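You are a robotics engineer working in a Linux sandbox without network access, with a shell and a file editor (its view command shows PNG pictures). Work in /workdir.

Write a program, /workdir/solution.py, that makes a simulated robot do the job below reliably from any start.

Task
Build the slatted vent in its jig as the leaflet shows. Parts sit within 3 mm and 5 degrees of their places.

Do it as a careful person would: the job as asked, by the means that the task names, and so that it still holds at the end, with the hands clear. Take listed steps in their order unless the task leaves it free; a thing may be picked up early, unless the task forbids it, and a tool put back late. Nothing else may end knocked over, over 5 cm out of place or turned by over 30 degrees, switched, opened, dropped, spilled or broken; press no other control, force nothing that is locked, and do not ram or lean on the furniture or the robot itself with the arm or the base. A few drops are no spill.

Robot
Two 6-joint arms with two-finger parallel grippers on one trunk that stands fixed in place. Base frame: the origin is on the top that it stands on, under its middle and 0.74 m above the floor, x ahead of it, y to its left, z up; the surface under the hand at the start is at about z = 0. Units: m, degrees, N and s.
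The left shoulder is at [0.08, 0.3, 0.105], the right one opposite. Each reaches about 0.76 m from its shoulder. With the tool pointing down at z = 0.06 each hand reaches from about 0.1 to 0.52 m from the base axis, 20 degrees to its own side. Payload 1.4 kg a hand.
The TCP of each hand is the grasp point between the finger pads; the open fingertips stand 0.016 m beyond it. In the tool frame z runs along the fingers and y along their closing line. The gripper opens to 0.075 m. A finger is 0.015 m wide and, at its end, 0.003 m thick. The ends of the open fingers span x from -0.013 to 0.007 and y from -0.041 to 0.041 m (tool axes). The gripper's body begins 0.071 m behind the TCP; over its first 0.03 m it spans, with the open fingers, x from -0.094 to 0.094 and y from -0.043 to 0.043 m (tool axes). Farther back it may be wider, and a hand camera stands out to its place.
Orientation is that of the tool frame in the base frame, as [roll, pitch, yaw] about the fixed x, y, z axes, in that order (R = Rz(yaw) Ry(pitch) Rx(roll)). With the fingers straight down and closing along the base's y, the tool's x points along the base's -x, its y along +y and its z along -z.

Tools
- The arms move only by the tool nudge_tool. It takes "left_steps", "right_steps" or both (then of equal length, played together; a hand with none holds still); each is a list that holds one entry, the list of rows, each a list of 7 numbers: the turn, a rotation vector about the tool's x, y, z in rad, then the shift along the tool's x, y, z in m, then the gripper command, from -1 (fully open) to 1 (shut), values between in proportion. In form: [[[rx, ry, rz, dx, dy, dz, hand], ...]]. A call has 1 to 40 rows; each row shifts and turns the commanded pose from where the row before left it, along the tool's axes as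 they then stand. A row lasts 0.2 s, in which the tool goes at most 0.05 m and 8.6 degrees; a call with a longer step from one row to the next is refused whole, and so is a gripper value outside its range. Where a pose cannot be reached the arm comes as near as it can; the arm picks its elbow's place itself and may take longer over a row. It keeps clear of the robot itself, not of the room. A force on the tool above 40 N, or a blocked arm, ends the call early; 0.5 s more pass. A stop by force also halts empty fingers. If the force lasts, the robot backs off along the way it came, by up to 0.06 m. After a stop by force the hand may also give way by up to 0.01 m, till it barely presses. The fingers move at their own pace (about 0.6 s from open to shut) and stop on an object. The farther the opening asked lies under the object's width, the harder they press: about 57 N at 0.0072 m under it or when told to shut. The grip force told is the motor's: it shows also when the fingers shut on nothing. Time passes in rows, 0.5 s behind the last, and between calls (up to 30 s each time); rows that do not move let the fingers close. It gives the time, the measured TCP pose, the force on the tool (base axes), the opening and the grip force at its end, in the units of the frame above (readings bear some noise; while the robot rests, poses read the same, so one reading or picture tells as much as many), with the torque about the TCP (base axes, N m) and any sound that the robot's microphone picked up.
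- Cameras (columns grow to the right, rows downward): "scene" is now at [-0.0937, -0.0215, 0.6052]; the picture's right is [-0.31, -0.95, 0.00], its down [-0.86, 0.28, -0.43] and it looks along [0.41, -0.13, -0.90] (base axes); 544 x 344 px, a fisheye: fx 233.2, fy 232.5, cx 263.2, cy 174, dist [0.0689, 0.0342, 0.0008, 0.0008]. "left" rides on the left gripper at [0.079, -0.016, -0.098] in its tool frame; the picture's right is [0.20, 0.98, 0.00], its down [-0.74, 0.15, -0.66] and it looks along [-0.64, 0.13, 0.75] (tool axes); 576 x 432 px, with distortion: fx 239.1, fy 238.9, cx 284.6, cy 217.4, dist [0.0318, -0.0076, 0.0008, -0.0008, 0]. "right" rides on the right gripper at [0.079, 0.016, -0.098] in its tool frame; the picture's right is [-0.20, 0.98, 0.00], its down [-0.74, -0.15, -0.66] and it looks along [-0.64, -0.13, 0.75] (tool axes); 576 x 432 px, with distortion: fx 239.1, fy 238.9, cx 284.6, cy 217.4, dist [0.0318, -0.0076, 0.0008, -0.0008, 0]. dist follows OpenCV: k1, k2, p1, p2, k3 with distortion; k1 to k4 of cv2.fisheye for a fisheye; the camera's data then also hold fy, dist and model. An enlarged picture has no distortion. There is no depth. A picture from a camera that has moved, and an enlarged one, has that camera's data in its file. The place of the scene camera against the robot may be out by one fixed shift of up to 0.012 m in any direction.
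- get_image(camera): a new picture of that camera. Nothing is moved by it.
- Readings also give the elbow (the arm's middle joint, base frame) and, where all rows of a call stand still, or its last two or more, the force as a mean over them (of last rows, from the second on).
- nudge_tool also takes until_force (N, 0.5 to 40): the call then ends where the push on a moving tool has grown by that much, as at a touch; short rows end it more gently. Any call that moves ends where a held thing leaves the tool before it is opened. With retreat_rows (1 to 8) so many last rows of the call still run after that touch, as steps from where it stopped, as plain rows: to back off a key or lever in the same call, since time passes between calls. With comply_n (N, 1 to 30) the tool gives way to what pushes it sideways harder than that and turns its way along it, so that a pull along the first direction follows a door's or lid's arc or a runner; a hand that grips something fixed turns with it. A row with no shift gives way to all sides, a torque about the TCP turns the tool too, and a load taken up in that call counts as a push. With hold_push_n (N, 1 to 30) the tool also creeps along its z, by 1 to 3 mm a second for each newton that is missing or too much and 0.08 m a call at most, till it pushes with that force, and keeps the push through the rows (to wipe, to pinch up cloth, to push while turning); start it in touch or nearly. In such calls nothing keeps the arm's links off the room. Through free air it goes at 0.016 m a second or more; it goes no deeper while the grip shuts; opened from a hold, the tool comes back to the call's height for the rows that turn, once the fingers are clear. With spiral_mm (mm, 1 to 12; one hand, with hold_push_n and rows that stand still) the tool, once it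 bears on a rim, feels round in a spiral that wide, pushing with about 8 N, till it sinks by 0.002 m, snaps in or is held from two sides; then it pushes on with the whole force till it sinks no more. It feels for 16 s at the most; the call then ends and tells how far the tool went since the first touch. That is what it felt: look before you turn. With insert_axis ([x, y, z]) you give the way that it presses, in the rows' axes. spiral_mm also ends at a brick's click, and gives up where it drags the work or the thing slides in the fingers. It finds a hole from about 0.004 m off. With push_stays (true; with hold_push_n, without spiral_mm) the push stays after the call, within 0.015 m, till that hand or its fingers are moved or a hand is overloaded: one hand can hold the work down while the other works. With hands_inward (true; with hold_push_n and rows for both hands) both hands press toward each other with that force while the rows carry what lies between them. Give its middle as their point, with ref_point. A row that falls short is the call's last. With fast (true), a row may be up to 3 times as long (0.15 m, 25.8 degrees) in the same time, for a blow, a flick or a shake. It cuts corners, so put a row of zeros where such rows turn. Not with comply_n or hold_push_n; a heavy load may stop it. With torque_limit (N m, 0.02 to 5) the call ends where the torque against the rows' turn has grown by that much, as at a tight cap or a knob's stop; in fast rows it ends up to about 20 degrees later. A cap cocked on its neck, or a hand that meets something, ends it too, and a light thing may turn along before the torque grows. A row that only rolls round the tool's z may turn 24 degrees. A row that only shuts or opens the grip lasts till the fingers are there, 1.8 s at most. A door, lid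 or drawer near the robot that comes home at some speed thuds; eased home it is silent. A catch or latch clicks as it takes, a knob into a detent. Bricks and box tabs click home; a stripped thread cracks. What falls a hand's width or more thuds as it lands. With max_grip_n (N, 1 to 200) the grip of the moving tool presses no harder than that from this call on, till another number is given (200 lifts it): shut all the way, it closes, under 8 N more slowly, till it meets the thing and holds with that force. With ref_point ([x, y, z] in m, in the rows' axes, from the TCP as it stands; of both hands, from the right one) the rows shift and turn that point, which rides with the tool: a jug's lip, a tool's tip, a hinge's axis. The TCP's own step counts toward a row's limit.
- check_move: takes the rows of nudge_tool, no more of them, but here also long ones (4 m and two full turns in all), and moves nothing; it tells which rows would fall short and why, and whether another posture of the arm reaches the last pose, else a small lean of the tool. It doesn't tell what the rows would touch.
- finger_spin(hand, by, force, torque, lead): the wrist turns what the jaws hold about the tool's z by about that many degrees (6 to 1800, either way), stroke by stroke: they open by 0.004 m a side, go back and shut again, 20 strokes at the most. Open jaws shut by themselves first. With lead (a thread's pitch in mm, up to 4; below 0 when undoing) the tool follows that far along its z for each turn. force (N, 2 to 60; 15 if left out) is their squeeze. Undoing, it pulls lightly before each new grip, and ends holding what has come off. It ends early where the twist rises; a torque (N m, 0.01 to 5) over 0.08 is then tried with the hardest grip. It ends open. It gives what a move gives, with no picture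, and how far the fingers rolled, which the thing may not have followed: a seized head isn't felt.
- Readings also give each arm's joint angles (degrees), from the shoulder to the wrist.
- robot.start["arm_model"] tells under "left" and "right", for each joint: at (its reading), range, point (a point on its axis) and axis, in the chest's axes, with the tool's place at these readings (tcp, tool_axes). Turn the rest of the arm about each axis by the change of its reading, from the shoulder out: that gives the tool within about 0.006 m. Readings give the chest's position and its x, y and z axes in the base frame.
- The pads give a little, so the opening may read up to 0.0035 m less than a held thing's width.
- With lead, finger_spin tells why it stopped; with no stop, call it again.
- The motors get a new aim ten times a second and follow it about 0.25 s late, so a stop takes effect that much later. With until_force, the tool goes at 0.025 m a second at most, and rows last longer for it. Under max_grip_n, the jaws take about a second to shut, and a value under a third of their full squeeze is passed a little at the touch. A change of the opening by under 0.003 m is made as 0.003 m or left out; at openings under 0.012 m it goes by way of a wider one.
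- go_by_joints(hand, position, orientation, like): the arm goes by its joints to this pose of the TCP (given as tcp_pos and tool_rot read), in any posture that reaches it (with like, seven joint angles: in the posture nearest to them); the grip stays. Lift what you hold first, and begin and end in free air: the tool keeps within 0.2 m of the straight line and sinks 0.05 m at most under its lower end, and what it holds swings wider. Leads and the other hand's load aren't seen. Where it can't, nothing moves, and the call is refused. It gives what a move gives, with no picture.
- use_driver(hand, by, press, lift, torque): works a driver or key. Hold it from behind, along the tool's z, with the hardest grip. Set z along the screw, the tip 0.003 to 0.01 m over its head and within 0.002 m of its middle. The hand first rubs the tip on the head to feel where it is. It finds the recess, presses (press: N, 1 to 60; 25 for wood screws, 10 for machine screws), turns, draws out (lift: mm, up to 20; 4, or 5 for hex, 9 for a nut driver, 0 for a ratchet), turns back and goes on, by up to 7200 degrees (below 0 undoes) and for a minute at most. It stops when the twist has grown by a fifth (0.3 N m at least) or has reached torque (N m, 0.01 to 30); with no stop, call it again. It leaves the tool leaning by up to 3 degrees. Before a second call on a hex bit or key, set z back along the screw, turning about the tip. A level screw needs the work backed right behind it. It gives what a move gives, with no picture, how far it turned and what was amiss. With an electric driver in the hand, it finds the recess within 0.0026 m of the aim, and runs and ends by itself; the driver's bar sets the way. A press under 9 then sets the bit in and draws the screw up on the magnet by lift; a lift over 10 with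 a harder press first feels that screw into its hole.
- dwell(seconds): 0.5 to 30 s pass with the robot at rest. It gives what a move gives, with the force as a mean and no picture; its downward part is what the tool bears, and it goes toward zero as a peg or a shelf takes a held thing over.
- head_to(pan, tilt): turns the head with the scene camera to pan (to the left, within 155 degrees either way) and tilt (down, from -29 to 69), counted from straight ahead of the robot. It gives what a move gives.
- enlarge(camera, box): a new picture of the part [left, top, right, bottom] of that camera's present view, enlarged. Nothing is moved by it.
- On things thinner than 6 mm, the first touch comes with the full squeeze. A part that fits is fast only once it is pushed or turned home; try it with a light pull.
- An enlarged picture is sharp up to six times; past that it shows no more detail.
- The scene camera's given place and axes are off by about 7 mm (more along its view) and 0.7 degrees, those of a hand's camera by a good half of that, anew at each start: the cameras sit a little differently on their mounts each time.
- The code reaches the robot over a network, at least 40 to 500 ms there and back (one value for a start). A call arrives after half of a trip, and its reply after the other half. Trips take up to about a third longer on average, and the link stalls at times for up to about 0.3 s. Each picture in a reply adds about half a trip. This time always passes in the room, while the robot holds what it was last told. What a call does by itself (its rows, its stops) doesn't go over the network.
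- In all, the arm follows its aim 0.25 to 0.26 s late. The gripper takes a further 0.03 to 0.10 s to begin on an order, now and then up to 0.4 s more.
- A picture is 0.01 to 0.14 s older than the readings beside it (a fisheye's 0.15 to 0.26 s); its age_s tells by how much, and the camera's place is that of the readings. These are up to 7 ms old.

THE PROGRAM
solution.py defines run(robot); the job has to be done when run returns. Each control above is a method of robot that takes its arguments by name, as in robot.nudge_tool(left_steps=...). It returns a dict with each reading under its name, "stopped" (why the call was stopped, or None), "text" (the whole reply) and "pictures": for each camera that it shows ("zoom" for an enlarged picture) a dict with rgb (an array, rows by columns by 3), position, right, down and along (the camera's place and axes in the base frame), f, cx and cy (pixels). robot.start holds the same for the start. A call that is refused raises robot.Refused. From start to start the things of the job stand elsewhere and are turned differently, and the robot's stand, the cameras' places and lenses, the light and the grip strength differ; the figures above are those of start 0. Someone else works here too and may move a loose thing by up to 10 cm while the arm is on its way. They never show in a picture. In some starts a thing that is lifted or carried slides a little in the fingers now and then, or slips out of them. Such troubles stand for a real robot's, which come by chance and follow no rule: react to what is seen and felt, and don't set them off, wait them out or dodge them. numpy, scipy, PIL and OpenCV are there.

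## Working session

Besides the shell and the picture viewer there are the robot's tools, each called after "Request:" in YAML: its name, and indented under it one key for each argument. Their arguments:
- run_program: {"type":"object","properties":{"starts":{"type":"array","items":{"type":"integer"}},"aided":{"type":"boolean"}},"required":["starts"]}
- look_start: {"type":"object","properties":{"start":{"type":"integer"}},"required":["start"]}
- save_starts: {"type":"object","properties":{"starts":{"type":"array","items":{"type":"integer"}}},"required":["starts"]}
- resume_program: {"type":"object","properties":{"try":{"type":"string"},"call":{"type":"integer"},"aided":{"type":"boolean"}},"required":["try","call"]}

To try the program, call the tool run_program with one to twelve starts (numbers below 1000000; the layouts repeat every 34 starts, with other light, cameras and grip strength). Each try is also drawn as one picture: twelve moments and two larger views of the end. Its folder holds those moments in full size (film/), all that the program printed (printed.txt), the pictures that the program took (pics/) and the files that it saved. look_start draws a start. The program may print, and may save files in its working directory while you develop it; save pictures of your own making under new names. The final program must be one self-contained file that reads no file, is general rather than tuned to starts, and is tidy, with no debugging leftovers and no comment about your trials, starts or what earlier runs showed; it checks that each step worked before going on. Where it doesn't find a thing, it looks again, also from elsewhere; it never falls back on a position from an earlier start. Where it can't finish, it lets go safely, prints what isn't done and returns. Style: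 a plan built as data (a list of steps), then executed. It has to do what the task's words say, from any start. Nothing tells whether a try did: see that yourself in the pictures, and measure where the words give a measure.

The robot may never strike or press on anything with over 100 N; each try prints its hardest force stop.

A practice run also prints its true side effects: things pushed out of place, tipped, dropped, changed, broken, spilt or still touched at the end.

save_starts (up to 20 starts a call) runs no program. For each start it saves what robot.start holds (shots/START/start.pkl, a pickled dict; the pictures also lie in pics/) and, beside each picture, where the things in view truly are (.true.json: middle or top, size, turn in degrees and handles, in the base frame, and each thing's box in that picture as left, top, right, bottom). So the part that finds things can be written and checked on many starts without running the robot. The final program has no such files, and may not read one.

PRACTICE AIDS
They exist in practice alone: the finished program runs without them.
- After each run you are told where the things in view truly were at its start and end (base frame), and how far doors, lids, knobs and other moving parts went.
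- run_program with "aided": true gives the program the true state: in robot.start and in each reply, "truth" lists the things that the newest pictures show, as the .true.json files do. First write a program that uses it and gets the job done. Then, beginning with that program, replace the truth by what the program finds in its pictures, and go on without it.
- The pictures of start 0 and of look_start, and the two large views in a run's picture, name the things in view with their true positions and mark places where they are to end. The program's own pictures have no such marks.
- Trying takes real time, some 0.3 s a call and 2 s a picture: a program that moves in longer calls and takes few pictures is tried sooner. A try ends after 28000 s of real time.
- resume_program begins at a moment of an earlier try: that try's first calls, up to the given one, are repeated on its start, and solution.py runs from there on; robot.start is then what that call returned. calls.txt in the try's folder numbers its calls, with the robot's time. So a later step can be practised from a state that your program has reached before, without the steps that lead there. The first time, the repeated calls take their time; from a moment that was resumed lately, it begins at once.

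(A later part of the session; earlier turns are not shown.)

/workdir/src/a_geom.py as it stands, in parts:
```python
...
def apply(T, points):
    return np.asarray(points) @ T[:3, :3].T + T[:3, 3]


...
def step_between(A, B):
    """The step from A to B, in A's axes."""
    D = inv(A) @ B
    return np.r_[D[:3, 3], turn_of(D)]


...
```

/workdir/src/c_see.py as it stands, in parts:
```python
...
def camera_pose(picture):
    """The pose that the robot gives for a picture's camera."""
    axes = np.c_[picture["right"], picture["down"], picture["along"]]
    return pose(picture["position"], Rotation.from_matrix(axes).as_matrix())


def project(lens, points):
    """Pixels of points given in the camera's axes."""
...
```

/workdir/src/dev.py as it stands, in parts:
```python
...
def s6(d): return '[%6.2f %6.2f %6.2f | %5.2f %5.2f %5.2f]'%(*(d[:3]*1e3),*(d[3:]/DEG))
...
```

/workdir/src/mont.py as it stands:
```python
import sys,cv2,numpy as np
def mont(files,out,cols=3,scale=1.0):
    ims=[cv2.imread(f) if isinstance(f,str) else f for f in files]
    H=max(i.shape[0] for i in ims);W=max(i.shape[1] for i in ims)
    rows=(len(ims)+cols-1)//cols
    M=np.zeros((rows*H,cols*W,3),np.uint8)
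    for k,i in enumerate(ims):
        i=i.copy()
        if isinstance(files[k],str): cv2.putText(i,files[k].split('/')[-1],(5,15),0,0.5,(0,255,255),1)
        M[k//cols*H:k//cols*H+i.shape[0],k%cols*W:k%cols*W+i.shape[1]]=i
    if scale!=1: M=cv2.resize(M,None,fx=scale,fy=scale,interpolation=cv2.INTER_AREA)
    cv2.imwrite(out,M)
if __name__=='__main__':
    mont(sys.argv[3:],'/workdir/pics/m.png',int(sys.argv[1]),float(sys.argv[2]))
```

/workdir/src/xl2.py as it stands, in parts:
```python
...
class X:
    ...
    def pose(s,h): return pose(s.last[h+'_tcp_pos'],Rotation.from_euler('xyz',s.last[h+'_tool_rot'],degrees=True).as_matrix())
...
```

```bash
cd /workdir && cat src/dev.py src/xl2.py solution.py; cat /tmp/ba.py; cat /tmp/t5.py
```

```text
import glob,pickle,json,sys,time,os
for f in sorted(glob.glob('/workdir/src/[a-z]_*.py')):
    exec(compile(open(f).read(),f,'exec'),globals())
sys.path.insert(0,'/workdir/src')
from mont import mont
np.set_printoptions(precision=2,suppress=True,linewidth=200)
def draw(fit,view,scale=1,label=''):
    im=np.clip(view.rgb,0,255).astype(np.uint8)[:,:,::-1].copy()
    if scale!=1: im=cv2.resize(im,None,fx=scale,fy=scale,interpolation=cv2.INTER_CUBIC)
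    for e in fit.edges:
        if e.view is not view: continue
        px=project(view.lens,apply(inv(view.camera.world)@e.body.world,e.points)); s=e.support()
        for p,q in zip(px,s):
            cv2.circle(im,tuple(np.rint(((p+0.5)*scale-0.5)*16).astype(int)),16,(0,255,0) if q>0.3 else (0,0,255),-1,cv2.LINE_AA,4)
    cv2.putText(im,label,(5,15),0,0.5,(0,255,255),1)
    return im
def s6(d): return '[%6.2f %6.2f %6.2f | %5.2f %5.2f %5.2f]'%(*(d[:3]*1e3),*(d[3:]/DEG))
def rectify(view,T,xs,ys,ppm=8):
    X,Y=np.meshgrid(np.arange(xs[0],xs[1],1/ppm),np.arange(ys[1],ys[0],-1/ppm))
    P=np.stack([X,Y,0*X],-1)*MM
    px=project(view.lens,apply(inv(view.camera.world)@T,P))
    im=(np.clip(sample(view.rgb,px),0,255)*view.inside(px)[...,None]).astype(np.uint8)[:,:,::-1].copy()
    for x in range(int(np.ceil(xs[0])),int(xs[1])):
        u=int((x-xs[0])*ppm); cv2.line(im,(u,0),(u,10 if x%5==0 else 4),(255,255,255),1)
        if x%10==0: cv2.putText(im,str(x),(u-10,24),0,0.4,(255,255,255),1)
    for y in range(int(np.ceil(ys[0])),int(ys[1])):
        v=int((ys[1]-y)*ppm); cv2.line(im,(0,v),(10 if y%5==0 else 4,v),(255,255,255),1)
        if y%10==0: cv2.putText(im,str(y),(12,v+4),0,0.4,(255,255,255),1)
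    return im
exec(open('/workdir/src/dev.py').read())
class X:
    def __init__(s,robot):
        s.r=robot; s.last=robot.start; s.log=[]
        s.cmd={h:s.pose(h) for h in HANDS}; s.g={'left':-1,'right':-1}
        s.log.append(dict(tag='start',rep=robot.start))
    def pose(s,h): return pose(s.last[h+'_tcp_pos'],Rotation.from_euler('xyz',s.last[h+'_tool_rot'],degrees=True).as_matrix())
    def sync(s,h,T=None):
        T=s.cmd[h] if T is None else T
        s.last=s.r.go_by_joints(hand=h,position=T[:3,3].tolist(),orientation=Rotation.from_matrix(T[:3,:3]).as_euler('xyz',degrees=True).tolist()); s.cmd[h]=T
    def path(s,h,Ts,g=None,step=0.03,hold=1,joint=False,**k):
        if g is not None: s.g[h]=g
        rows=[];A=s.cmd[h]
        for B in Ts:
            qa,qb=solve_joints(h,A)[0],solve_joints(h,B)[0]
            if solve_joints(h,B)[1]<0: print('UNREACH',h,B[:3,3],qb/DEG); return None
            d,a=apart(A,B)
            n=int(max(1,np.ceil(d/step),np.ceil(a/0.11),np.ceil(np.abs(qa-qb).max()/0.08) if joint else 1))
            P=A
            for i in range(1,n+1):
                Q=tool_pose(h,qa+(qb-qa)*i/n) if joint else blend(A,B,i/n)
                if solve_joints(h,Q)[1]<0: print('UNREACH path',h)
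                d=step_between(P,Q); rows.append([*map(float,d[3:]),*map(float,d[:3]),s.g[h]]);P=Q
            A=B
        rows+=[[0,0,0,0,0,0,s.g[h]]]*hold
        for i in range(0,len(rows),40):
            s.last=s.r.nudge_tool(**{h+'_steps':[rows[i:i+40]]},**k)
            if s.last['stopped']: print('STOP',s.last['stopped']); break
        s.cmd[h]=A if not s.last['stopped'] else s.pose(h)
        return s.last
    def show(s,h,tag=''):
        r=s.last
        print(tag,r['clock'],r[h+'_tcp_pos'],r[h+'_tool_rot'],'qerr',(solve_joints(h,s.pose(h))[0]-solve_joints(h,s.cmd[h])[0])/DEG,'F',r[h+'_force'],'w',r[h+'_width'],r[h+'_gripper_force'])
    def pic(s,cam,tag,box=None,write=True):
        r=s.r.get_image(camera=cam) if box is None else s.r.enlarge(camera=cam,box=[int(b) for b in box])
        p=list(r['pictures'].values())[0]
        if write: cv2.imwrite(f'{tag}.png',p['rgb'][:,:,::-1])
        s.log.append(dict(tag=tag,cam=cam,box=box,pic=p,truth=r.get('truth'),rep={k:v for k,v in s.last.items() if k not in('pictures','truth')},cmd=dict(s.cmd)))
        return p
    def zoom(s,cam,tag,full,P,half):
        c=project(full,apply(inv(camera_pose(full)),np.array(P,float)))
        H,W=full['rgb'].shape[:2]; hs=np.array([half*(1 if cam=='scene' else 4/3),half])
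        c=np.clip(c,hs,np.array([W,H])-hs)
        return s.pic(cam,tag,[*(c-hs),*(c+hs)])
    def save(s): pickle.dump(s.log,open('log.pkl','wb'))
exec(open('/workdir/src/xl2.py').read())
def run(robot):
    x=X(robot); h='left'
    jig=Body('jig',jig_shape(),pose((0.3135,0,0)))
    M=inv(x.pose(h))@camera_pose(robot.start['pictures'][h])
    T0=pointing_down((0.3,0.03,0.09),-80,10)
    x.path(h,[shifted(T0,(0,0,0.02)),T0],joint=True); x.sync(h)
    st={'E':np.eye(4),'first':True}
    def true():
        p=robot.get_image(camera=h)['pictures'][h]
        cam=Frame(camera_pose(p)@st['E'],cov=spread(8,3)); v=View(p,cam)
        Fit([v],[jig],[jig],[cam]).run((30,8,4) if st['first'] else (8,4),search=st['first']); st['first']=False
        st['E']=inv(camera_pose(p))@cam.T
        return camera_pose(p)@inv(M),cam.T@inv(M)
    def J(T,d): return tool_pose(h,solve_joints(h,T)[0]+np.array(d)*DEG)
    A=np.array([0.8,2.0,1.5,1.3,1.3,1.1])
    def ramp(T,a,n): return [J(T,a*(1-i/n)) for i in range(n+1)]
    pats={
     'down20 fast':lambda T:([shifted(T,(0,0,0.02))]*2+[shifted(T,(0,0,0.02-0.005*i)) for i in range(1,5)],2),
     'down20 slow':lambda T:([shifted(T,(0,0,0.02))]*2+[shifted(T,(0,0,0.02-0.002*i)) for i in range(1,11)],2),
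     'jramp':lambda T:([J(T,-A*1.5)]+ramp(T,-A*1.5,6),2),
     'dither12':lambda T:([J(T,A*(-1)**i*(1.3-i/10)) for i in range(12)]+[T],2),
     'dither24':lambda T:([J(T,A*(-1)**i*(1.3-i/22)) for i in range(24)]+[T],2),
     'dither2x':lambda T:([J(T,A*(-1)**(i//2)*(1.1-(i//2)/14)) for i in range(24)]+[T],2),
    }
    rng=np.random.default_rng(0)
    for name,pat in pats.items():
        out=[]
        for i in range(10):
            T=T0@step_pose(rng.uniform(-1,1,6)*np.r_[[1.5*MM]*3,[0.5*DEG]*3])
            Ts,hold=pat(T); x.path(h,Ts,hold=hold,step=0.045)
            a,b=true()
            out.append([np.r_[(U[:3,3]-T[:3,3])*1e3,turn_of(U[:3,:3]@T[:3,:3].T)/DEG] for U in (a,b)]+[(solve_joints(h,a)[0]-solve_joints(h,T)[0])/DEG])
        o=np.array(out)
        print(name,'\n  read mean',o[:,0].mean(0),'std',o[:,0].std(0),'\n  true mean',o[:,1].mean(0),'std',o[:,1].std(0),'\n  joint mean',o[:,2].mean(0),'std',o[:,2].std(0))
exec(open('/workdir/src/dev.py').read())
from scipy.spatial import cKDTree
L=pickle.load(open('/tmp/L6.pkl','rb'))
L5={'o'+l['tag']:l for l in pickle.load(open('/workdir/runs/005_start0/log.pkl','rb'))}
L.update(L5)
D=dict(jl=145.1,jx=99,jy=165.3,jh=16,jd=6,go=78.7,gi=59.7,gl=146.5,ei=115.8,eo=129.7,
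 hi=115.9,ho=128.5,hd=6,hx=136.6,hr=4.3,m0=-65.25,mp=34,sw=6.6,sl=53.8,
 bl=65.5,bc=1.5,bv=1.5,cl=65.5,cc=1.0,cv=1.5,dc=1.3,dv=2.0,
 ll=154.6,lx=136.6,lr=4.6,lp=118.4,sl2=87,sx=69,sr=4.6,sp=50.8,
 rx=76,ry=113,rh=12,kx=18,ky=75.5,kh=16)
try: D.update(json.load(open('/tmp/D.json')))
except Exception: pass
def jamb(D,s):
    hi,ho,y=D['hi'],D['ho'],(s*(9-D['hd']),s*9)
    S=[box((-D['jl'],D['jl']),(-9*s,y[0]),(-23,23)),box((-D['jl'],-ho),y,(-23,23)),box((ho,D['jl']),y,(-23,23))]
    w=D['sw']/2**.5; out=[]
    ms=[D['m0']+D['mp']*k for k in range(6)]
    l=D['sl']/2**.5
    fu=lambda m:(m-l-w/2,23-l+w/2); fl=lambda m:(m-l+w/2,23-l-w/2)
    zl=23-l-w/2
    P=[[(-hi,23),(ms[0]-w,23),(ms[0]-w-23+zl,zl),(-hi,zl)]]
    for a,b in zip(ms,ms[1:]): P.append([(a+w,23),(b-w,23),(b-w-23+zl,zl),fl(a)])
    P.append([(ms[-1]+w,23),(hi,23),(hi,zl),fl(ms[-1])])
    for m in ms: P.append([fu(m),fl(m),(m-w-23+zl,zl)])
    P.append([(-hi,zl),(hi,zl),(hi,-23),(-hi,-23)])
    return Shape(S+[prism(p,1,y) for p in P],'pine',[((x,0,23),D['hr'],1) for x in(-D['hx'],D['hx'])],3)
def taper(hl,ht,hh,c,v): return np.vstack([box((-hl,hl),(-ht,ht),(v-hh,hh-v)),box((c-hl,hl-c),(c-ht,ht-c),(-hh,hh))])
def dowel(D):
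    a=np.arange(16)*np.pi/8
    return Shape([np.vstack([np.c_[r*np.cos(a),r*np.sin(a),np.full(16,z)] for r,z in[(4.04,19-D['dv']),(4.04,D['dv']-19),(4-D['dc'],19),(4-D['dc'],-19)]])],'pine',pitch=2)
def facing(l,x,r,p,s): return Shape([box((-l,l),(-18,18),(0,6*s)),box((-p,p),(-18,18),(0,-6*s))],'green',[((u,0,max(0,6*s)),r,1) for u in(-x,x)])
MK={'jig':jig_shape,'nj':lambda D:jamb(D,1),'fj':lambda D:jamb(D,-1),'eb':lambda D:Shape([taper(D['bl'],6,23,D['bc'],D['bv'])],'pine',pitch=3),
 'sl':lambda D:Shape([taper(D['cl'],3,24,D['cc'],D['cv'])],'cedar',pitch=3),'dw':dowel,'lf':lambda D:facing(D['ll'],D['lx'],D['lr'],D['lp'],-1),'sf':lambda D:facing(D['sl2'],D['sx'],D['sr'],D['sp'],1),
 'rack':lambda D:Shape([box((-D['rx'],D['rx']),(-D['ry'],D['ry']),(0,D['rh']))],'holder'),'block':lambda D:Shape([box((-D['kx'],D['kx']),(-D['ky'],D['ky']),(0,D['kh']))],'holder')}
OWN={'jig':'jx jy jh go gi gl ei eo','nj':'jl hi ho hd hx hr m0 mp sw sl','fj':'jl hi ho hd hx hr m0 mp sw sl','eb':'bl bc bv','sl':'cl cc cv','dw':'dc dv','lf':'ll lx lr lp','sf':'sl2 sx sr sp','rack':'rx ry rh','block':'kx ky kh'}
keys=list(D)
SH={k:f(D) for k,f in MK.items()}
B=[]
def add(k,x,y,z,yaw,s=0.4,a=0.4): B.append(Body(k,SH[k],pose((x*MM,y*MM,z*MM))@rot('z',yaw),cov=spread((s,s,0.01),(0.01,0.01,a))))
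add('jig',312,0,0,0,2,0.05);add('nj',288,210.4,23,178.7);add('fj',323.7,273.4,23,-2.2);add('eb',436,107,23,86);add('eb',526,12,23,77);add('lf',365,322,6,0);add('lf',383,402,6,-3);add('sf',428,-404,6,88);add('sf',525,-328,6,-73)
for k in range(6): add('sl',288,-217-38*k,28,0,0.3,0.1)
for k in range(4): add('dw',465,-35-38*k,22,0,0.3,0.01)
add('rack',288,-312,0,0,0.3,0.01); add('block',465,-92,0,0,0.3,0.01)
groups=[['j%d'%k,'j%dz'%k] for k in range(11)]+[['p%d'%k,'p%dz'%k] for k in range(10,16)]+[['o'+t,'o'+t+'z'] for t in 'l0 l1 l2 l4 r0 r1 r2 r3 l11 l5'.split()]+[['os%d'%k for k in range(1,7)]]
V=[];C=[]
for g in groups:
    p=L[g[0]]['pic'];h=L[g[0]]['cam']
    E={'left':np.r_[.004,.003,-.006,0.5*DEG,-0.8*DEG,1.8*DEG],'right':np.r_[.007,-.002,.003,1*DEG,-3.4*DEG,3.3*DEG],'scene':np.zeros(6)}[h]
    cam=Frame(camera_pose(p)@step_pose(E),cov=spread(6,1.2)); vs=[View(L[t]['pic'],cam) for t in g]
    if h!='scene': Fit(vs[:1],B,B,[cam]).run((20,6),search=True)
    f=Fit(vs,B,B,[cam]).run((40,8) if h=='scene' else (8,4),search=h=='scene')
    print(g[0],'%.2f %d'%f.support(),s6(step_between(camera_pose(p),cam.T)))
    V+=vs;C.append(cam)
frames=C+B;T0=[f.T.copy() for f in frames]
for it in range(5):
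    SH={k:f(D) for k,f in MK.items()}
    for b in B:b.shape=SH[b.name]
    dP={}
    for k in MK:
        for q in OWN[k].split():
            s=MK[k]({**D,q:D[q]+0.01}); i=cKDTree(s.points).query(SH[k].points)[1]; d=(s.points[i]-SH[k].points)/(0.01*MM); d[np.abs(d).max(1)>10]=0; dP[k,q]=d
    E=[e for e in (Edges(v,b,B,6 if it<2 else 4) for v in V for b in B) if e.count]
    n=6*len(frames)+len(keys)+2;H=np.zeros((n,n));g=np.zeros(n)
    for e in E:
        mv,J=e.linearise([e.view.camera,e.body]); idx=cKDTree(e.body.shape.points).query(e.points)[1]
        own=OWN[e.body.name].split()
        full='model' in e.view.lens
        J=np.c_[J,np.array([(J[:,6:9]*dP[e.body.name,q][idx]).sum(1)*MM for q in own]).T,e.normal*full]
        ii=np.r_[6*frames.index(e.view.camera)+np.arange(6),6*frames.index(e.body)+np.arange(6),[6*len(frames)+keys.index(q) for q in own],n-2,n-1].astype(int)
        odds=e.weights*np.exp(-0.5*(e.offsets/[2.5,2,1.5,1.2,1.2][it])**2);sh=odds/(odds.sum(1,keepdims=True)+0.08)*(0.3 if full else 1)
        H[np.ix_(ii,ii)]+=J.T@(J*sh.sum(1)[:,None]);g[ii]+=J.T@(sh*e.offsets).sum(1)
    for k,f in enumerate(frames):
        P=np.linalg.inv(f.cov);H[6*k:6*k+6,6*k:6*k+6]+=P;g[6*k:6*k+6]+=P@step_between(f.T,T0[k])
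    H[6*len(frames):,6*len(frames):]+=np.eye(len(keys)+2)
    s=np.linalg.solve(H,g)
    for k,f in enumerate(frames): f.T=f.T@step_pose(s[6*k:6*k+6])
    for k,q in enumerate(keys): D[q]+=s[6*len(frames)+k]
    print('pix shift full',s[-2:])
print({k:round(float(v),2) for k,v in D.items()})
json.dump({k:float(v) for k,v in D.items()},open('/tmp/D.json','w'))
for b in B: print(b.name,b.T[:3,3]*1e3,'%.2f'%(turn_of(b.T)[2]/DEG),end='; ')
f=Fit(V,B,B,[]).run((4,))
pick=['j2z','j6z','j9z','j8z','p11z','p12z','p14z','ol4z','os2']
tags=[t for g in groups for t in g]
mont([draw(f,V[tags.index(t)],label=t) for t in pick],'/workdir/pics/m.png',3)
pickle.dump({t:v.camera.T for t,v in zip(tags,V)},open('/tmp/cams.pkl','wb'))
exec(open('/workdir/src/dev.py').read())
D.update(json.load(open('/tmp/D.json')))
L=pickle.load(open('/tmp/L6.pkl','rb'))
jig=Body('jig',jig_shape(),pose((0.312,0,0)))
p=L['sjig']['pic'];sc=Frame(camera_pose(p),cov=spread(8,1)); f=Fit([View(p,sc)],[jig],[jig],[sc]).run((40,8,4),search=True);print(f.support(),s6(step_between(camera_pose(p),sc.T)))
out={}
for h in 'lr':
  for k in range(10):
    p=L[f'g{h}{k}']['pic']
    E={'l':np.r_[.004,.003,-.006,0.5*DEG,-0.8*DEG,1.8*DEG],'r':np.r_[.007,-.002,.003,1*DEG,-3.4*DEG,3.3*DEG]}[h]
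    cam=Frame(camera_pose(p)@step_pose(E),cov=spread(6,1.2))
    f=Fit([View(p,cam)],[jig],[jig],[cam]).run((20,6,4),search=True); print(h,k,'%.2f %d'%f.support(),s6(step_between(camera_pose(p),cam.T)),L[f'g{h}{k}']['rep'][{'l':'left','r':'right'}[h]+'_width'])
    out[f'g{h}{k}']=cam.T; out[f'g{h}{k}s']=sc.T
pickle.dump(out,open('/tmp/gc.pkl','wb'))
MO={'l':np.array([[0.2026,-0.7388,-0.6427,0.0777],[0.9793,0.1514,0.1347,-0.0151],[-0.0022,-0.6567,0.7542,-0.0989],[0,0,0,1]])}
# side view of the near finger, rectified in the tool's x-z plane
R=[]
for t,y in(('gl8',0.0375),('gl9',0.0095),('gl0',0.0375)):
    T=out[t]@inv(MO['l']); s=np.sign(apply(inv(T),sc.T[:3,3])[1])
    R.append(rectify(View(L[t+'s']['pic'],sc),T@pose((0,s*y,0))@rot('x',90)@rot('x',180),(-110,30),(-25,110),4))
mont(R,'/workdir/pics/m2.png',3)
mont([cv2.resize(cv2.convertScaleAbs(L[t]['pic']['rgb'][130:,:,::-1],alpha=1.8),None,fx=1.5,fy=1.5,interpolation=cv2.INTER_CUBIC) for t in('gl8','gl2','gr8','gr5')],'/workdir/pics/m3.png',2)
```

View /workdir/pics/m3.png

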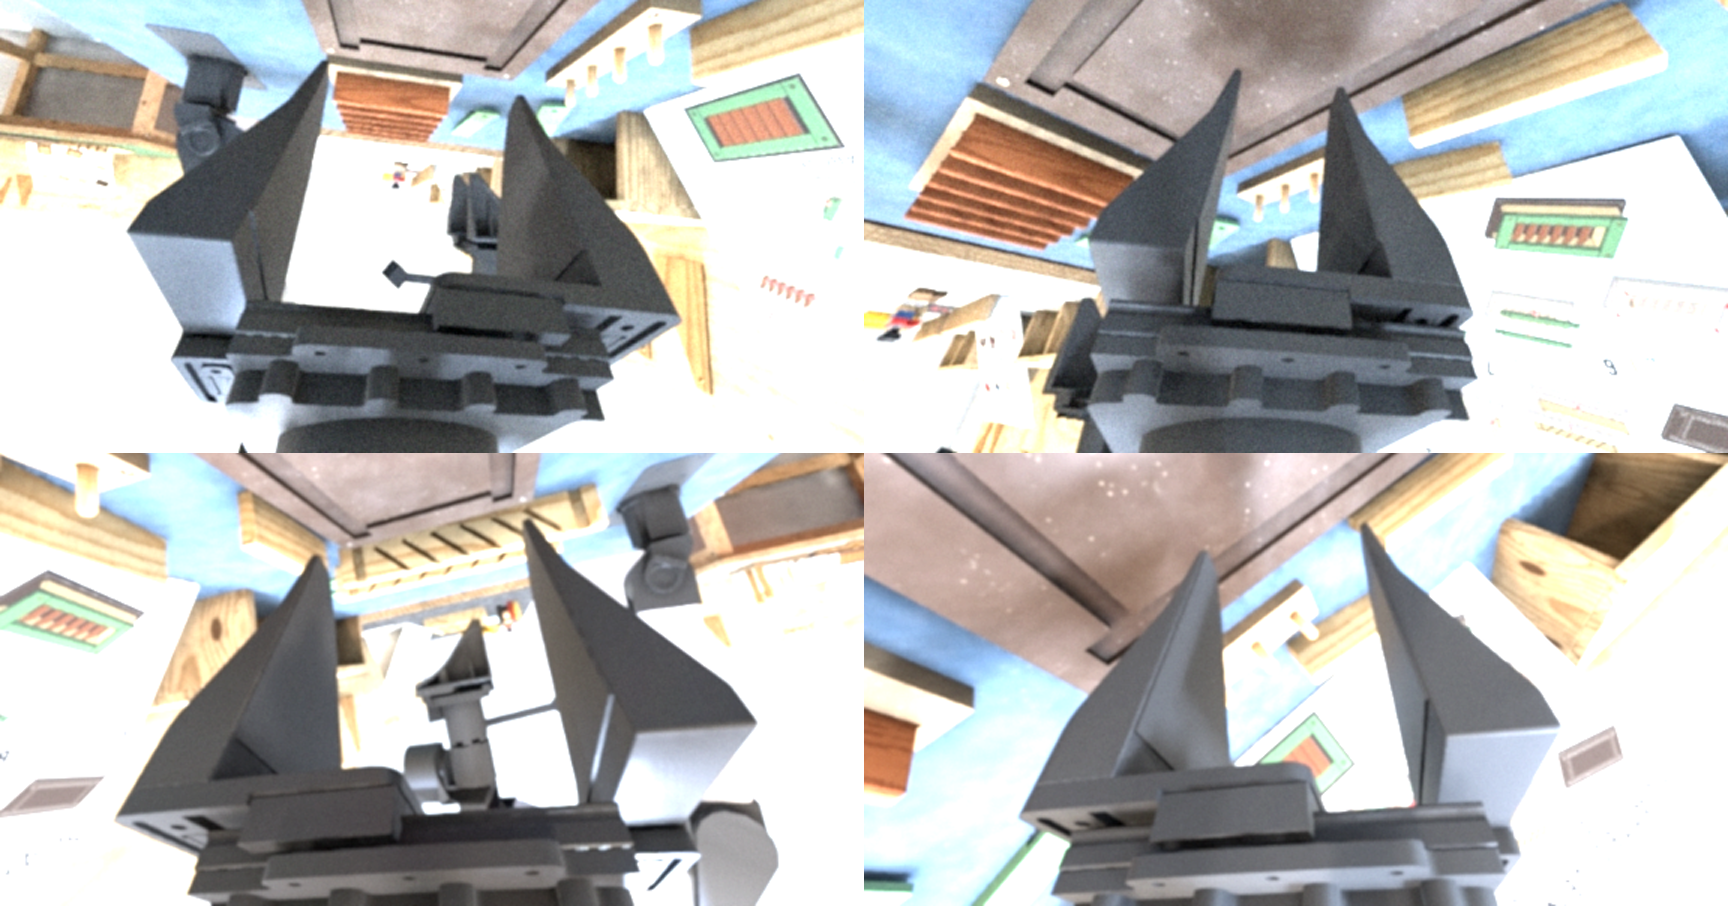

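View /workdir/pics/m2.png

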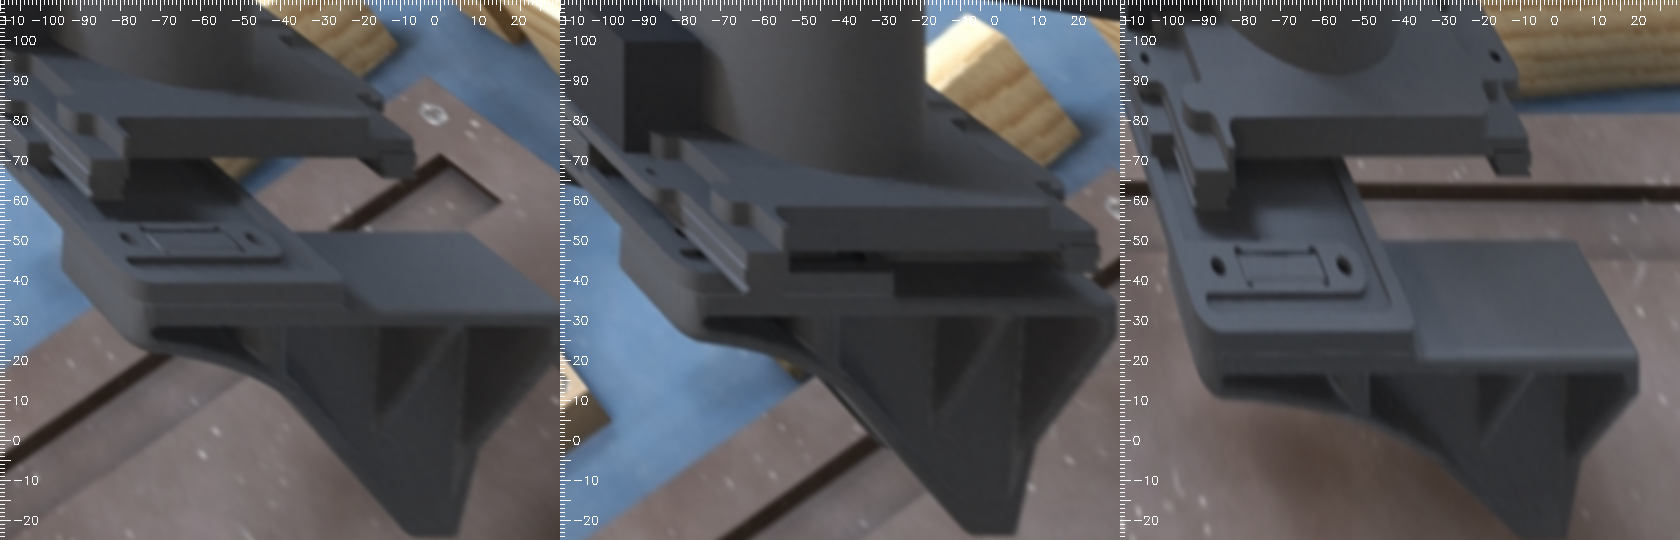

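View /workdir/start0/pics/000_scene.png

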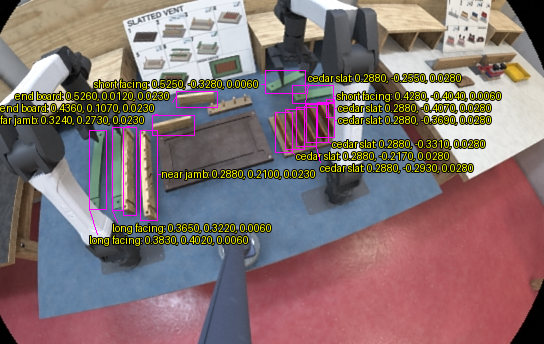

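```bash
cd /workdir && cat > /tmp/t6.py <<'E'
exec(open('/workdir/src/dev.py').read())
L=pickle.load(open('/tmp/L6.pkl','rb'))
print([k for k in L if k[0]=='g'])
for h in 'lr':
  for k in range(10):
    r=L[f'g{h}{k}']['rep'];H={'l':'left','r':'right'}[h]
    print(h,k,r[H+'_width'],r[H+'_tcp_pos'],r[H+'_tool_rot'])
def grid(t,x0,y0,x1,y1,s,gain=2.0):
    im=cv2.convertScaleAbs(L[t]['pic']['rgb'][y0:y1,x0:x1,::-1],alpha=gain)
    im=cv2.resize(im,None,fx=s,fy=s,interpolation=cv2.INTER_CUBIC)
    for x in range((x0//20+1)*20,x1,20):
        u=int((x-x0+0.5)*s); cv2.line(im,(u,0),(u,8),(0,0,255),1); cv2.putText(im,str(x),(u-12,20),0,0.4,(0,0,255),1)
    for y in range((y0//20+1)*20,y1,20):
        v=int((y-y0+0.5)*s); cv2.line(im,(0,v),(8,v),(0,0,255),1); cv2.putText(im,str(y),(10,v+4),0,0.4,(0,0,255),1)
    return im
mont([grid(t,70,150,470,400,2.3) for t in('gl8','gl9','gl5','gl3')],'/workdir/pics/m3.png',2)
E
python3 /tmp/t6.py
```

```text
['gl0', 'gl0s', 'gl1', 'gl1s', 'gl2', 'gl2s', 'gl3', 'gl3s', 'gl4', 'gl4s', 'gl5', 'gl5s', 'gl6', 'gl6s', 'gl7', 'gl7s', 'gl8', 'gl8s', 'gl9', 'gl9s', 'gr0', 'gr0s', 'gr1', 'gr1s', 'gr2', 'gr2s', 'gr3', 'gr3s', 'gr4', 'gr4s', 'gr5', 'gr5s', 'gr6', 'gr6s', 'gr7', 'gr7s', 'gr8', 'gr8s', 'gr9', 'gr9s']
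l 0 0.0749 [0.2995, 0.0221, 0.1119] [179.4, 14.9, 80.6]
l 1 0.0 [0.2996, 0.0217, 0.1121] [179.3, 14.9, 80.4]
l 2 0.0382 [0.297, 0.0465, 0.1064] [-179.3, 13.6, 129.2]
l 3 0.0749 [0.326, 0.0486, 0.1122] [-179.1, 10.0, 179.3]
l 4 0.0 [0.3269, 0.0485, 0.1131] [-179.2, 10.1, 179.4]
l 5 0.0558 [0.3295, 0.0496, 0.1033] [-146.1, 7.2, -174.0]
l 6 0.0749 [0.2482, 0.0511, 0.1103] [-180.0, 9.1, -130.0]
l 7 0.0749 [0.2519, 0.1018, 0.1088] [-178.9, -0.3, 30.9]
l 8 0.0749 [0.2999, 0.0503, 0.125] [-179.6, 38.6, 89.7]
l 9 0.0191 [0.3009, 0.0506, 0.126] [-179.7, 38.9, 89.9]
r 0 0.0749 [0.3027, -0.021, 0.1037] [179.3, 13.7, -81.0]
r 1 0.0 [0.3024, -0.021, 0.1033] [179.5, 13.8, -80.7]
r 2 0.0382 [0.2979, -0.0473, 0.106] [179.3, 14.0, -129.0]
r 3 0.0749 [0.3251, -0.0494, 0.1116] [179.2, 9.9, -179.4]
r 4 0.0 [0.3256, -0.0495, 0.1117] [179.4, 9.9, -179.5]
r 5 0.0565 [0.3303, -0.0497, 0.1055] [145.8, 7.3, 173.8]
r 6 0.0749 [0.2488, -0.0523, 0.1105] [179.9, 9.2, 129.8]
r 7 0.0749 [0.2528, -0.1014, 0.1091] [179.3, -0.4, -31.1]
r 8 0.0749 [0.2996, -0.0512, 0.1249] [179.7, 38.6, -89.8]
r 9 0.0187 [0.2992, -0.0511, 0.1251] [179.3, 38.8, -90.2]
```

View /workdir/pics/m3.png

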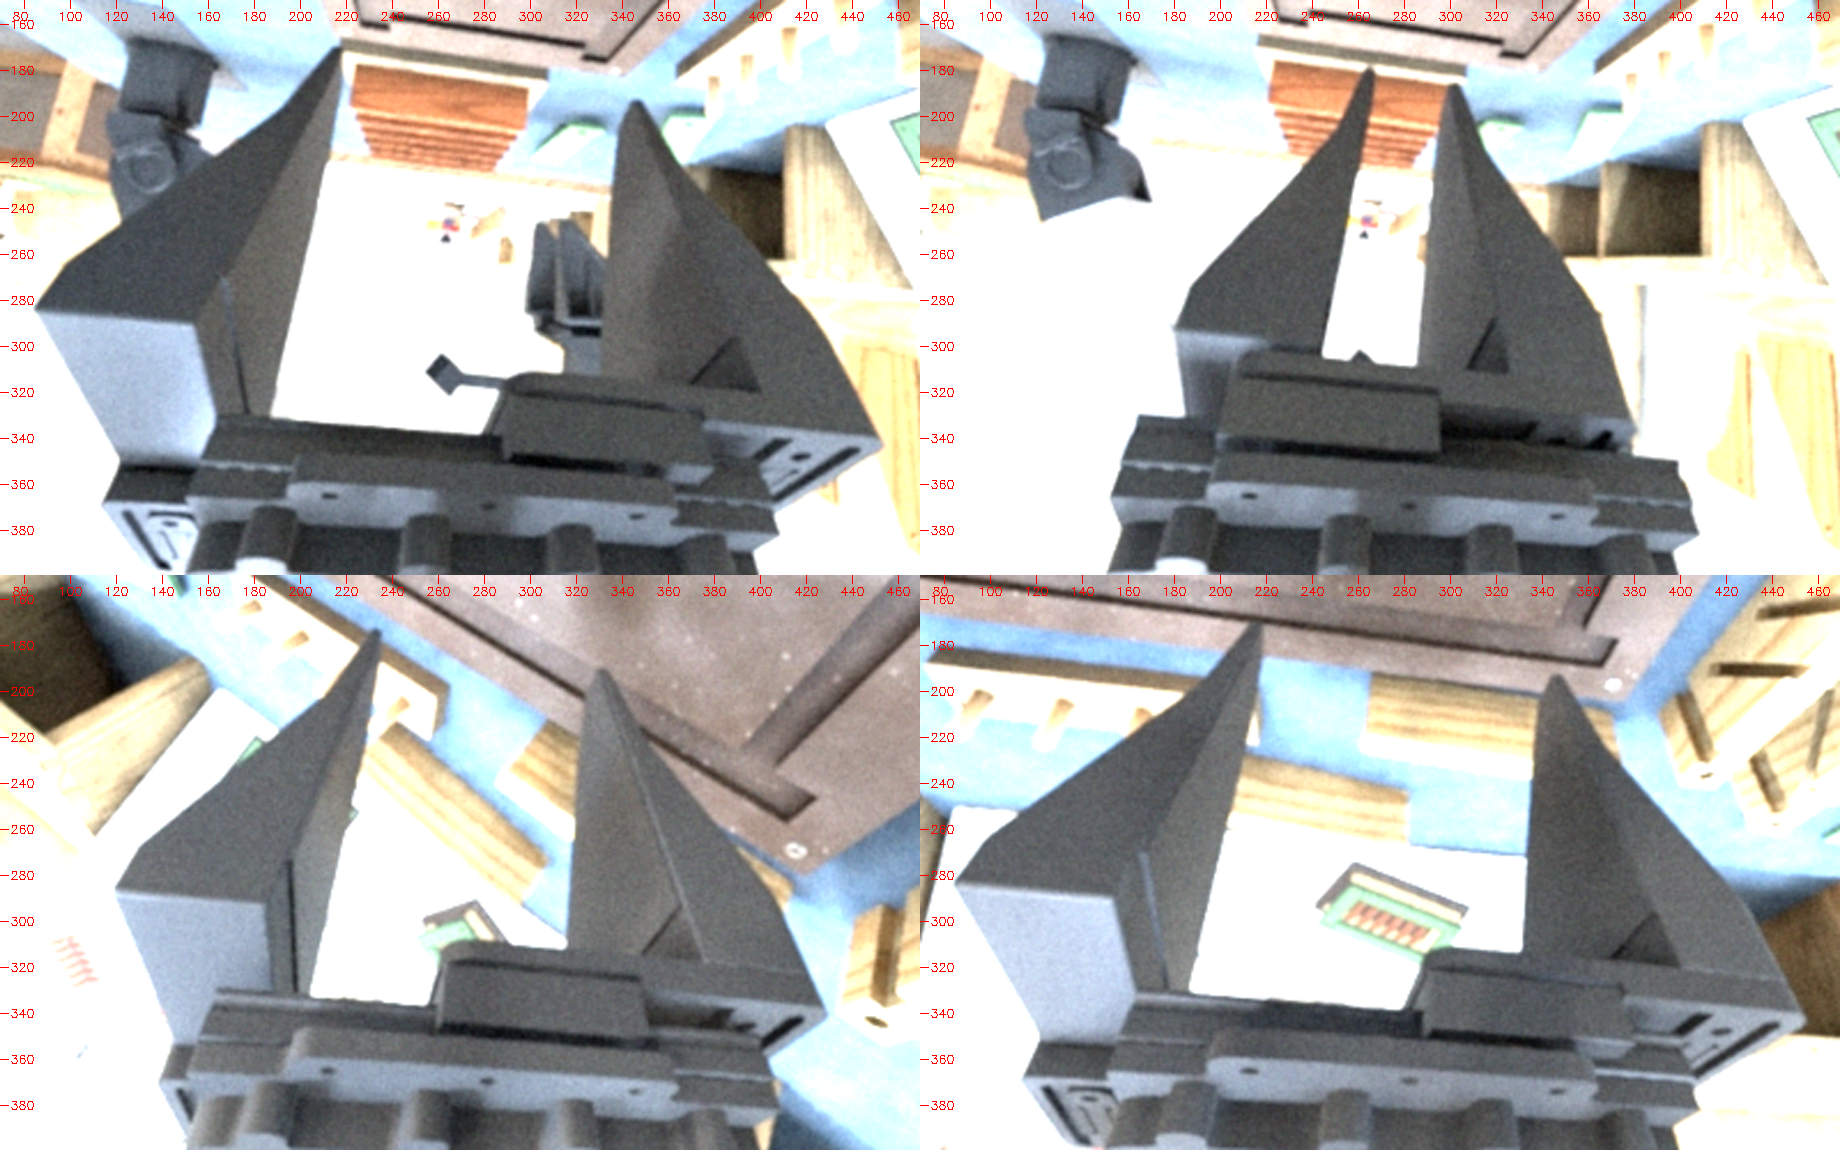

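```bash
cd /workdir && cat > /tmp/t7.py <<'E'
exec(open('/workdir/src/dev.py').read())
from scipy.optimize import least_squares
L=pickle.load(open('/tmp/L6.pkl','rb'))
def tp(r,h): return pose(r[h+'_tcp_pos'],Rotation.from_euler('xyz',r[h+'_tool_rot'],degrees=True).as_matrix())
for h in HANDS:
    Ms=[]
    for n in range(20):
        s=pickle.load(open(f'/workdir/shots/{n}/start.pkl','rb'))
        Ms.append(inv(tp(s,h))@camera_pose(s['pictures'][h]))
    d=np.array([step_between(Ms[0],M) for M in Ms]); print(h,s6(d.mean(0)),s6(d.std(0)))
    print(np.array([M[:3,3] for M in Ms]).mean(0)*1e3,np.array([M[:3,3] for M in Ms]).std(0)*1e3)
M=inv(tp(L['gl8']['rep'],'left'))@camera_pose(L['gl8']['pic']); print(M[:3,3]*1e3)
lens=L['gl8']['pic']
def px(u,v,ox=0,oy=0): return np.array([70+(u-ox)/2.3-0.5,150+(v-oy)/2.3-0.5])
F={'A tip':(-1,(339,47),(1369,67)),'A knee':(-1,(285,107),(1338,130)),'A sh':(-1,(68,263),(1190,288)),'A bo':(-1,(37,309),(1175,326)),'A bi':(-1,(192,325),(1320,340)),
'B tip':(1,(636,100),(1453,84)),'B knee':(1,(686,175),(1484,155)),'B sh':(1,(808,312),(1592,303)),'B bo':(1,(880,446),(1637,437)),'B car':(1,(510,380),(1230,356)),'B notch':(1,(735,338),(1497,318))}
for k,(s,a,b) in F.items():
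    def res(P): return np.r_[project(lens,apply(inv(M),(P+[0,s*37.45,0])*MM))-px(*a),project(lens,apply(inv(M),(P+[0,s*9.55,0])*MM))-px(*b,920)]
    r=least_squares(res,[0,0,0.]); print(k,r.x,r.fun)
E
python3 /tmp/t7.py
```

```text
left [ -1.25  -1.05  -0.61 |  0.01 -0.05 -0.11] [  0.91   0.68   0.61 |  0.04  0.03  0.06]
[ 78.63 -16.58 -98.69] [0.84 0.94 0.27]
right [  1.12   0.69   0.58 | -0.02 -0.02 -0.09] [  0.80   0.64   0.45 |  0.04  0.04  0.06]
[ 78.65  16.64 -98.08] [0.79 0.78 0.16]
[ 78.77 -15.24 -99.37]
A tip [ 2.02 -1.39 23.25] [-0.02  0.09  0.02 -0.1 ]
A knee [ 3.01 -6.58 -5.39] [-0.06  0.37  0.06 -0.39]
A sh [  2.84 -24.65 -48.6 ] [-0.07  0.66  0.08 -0.7 ]
A bo [  2.65 -24.68 -55.56] [ 0.08 -0.82 -0.09  0.86]
A bi [  5.48  -4.12 -57.24] [ 0.12 -1.2  -0.13  1.27]
B tip [ 3.86  1.3  19.65] [-0.08  0.43  0.07 -0.42]
B knee [  6.33   5.73 -10.48] [ 0.02 -0.13 -0.02  0.13]
B sh [ -1.6   26.61 -38.12] [-0.26  1.95  0.25 -1.89]
B bo [ -1.43  27.4  -62.43] [-0.19  1.79  0.18 -1.73]
B car [  5.04 -34.9  -60.53] [ 0.1  -0.97 -0.09  0.92]
B notch [  3.85   4.77 -48.63] [ 0.01 -0.11 -0.01  0.1 ]
```

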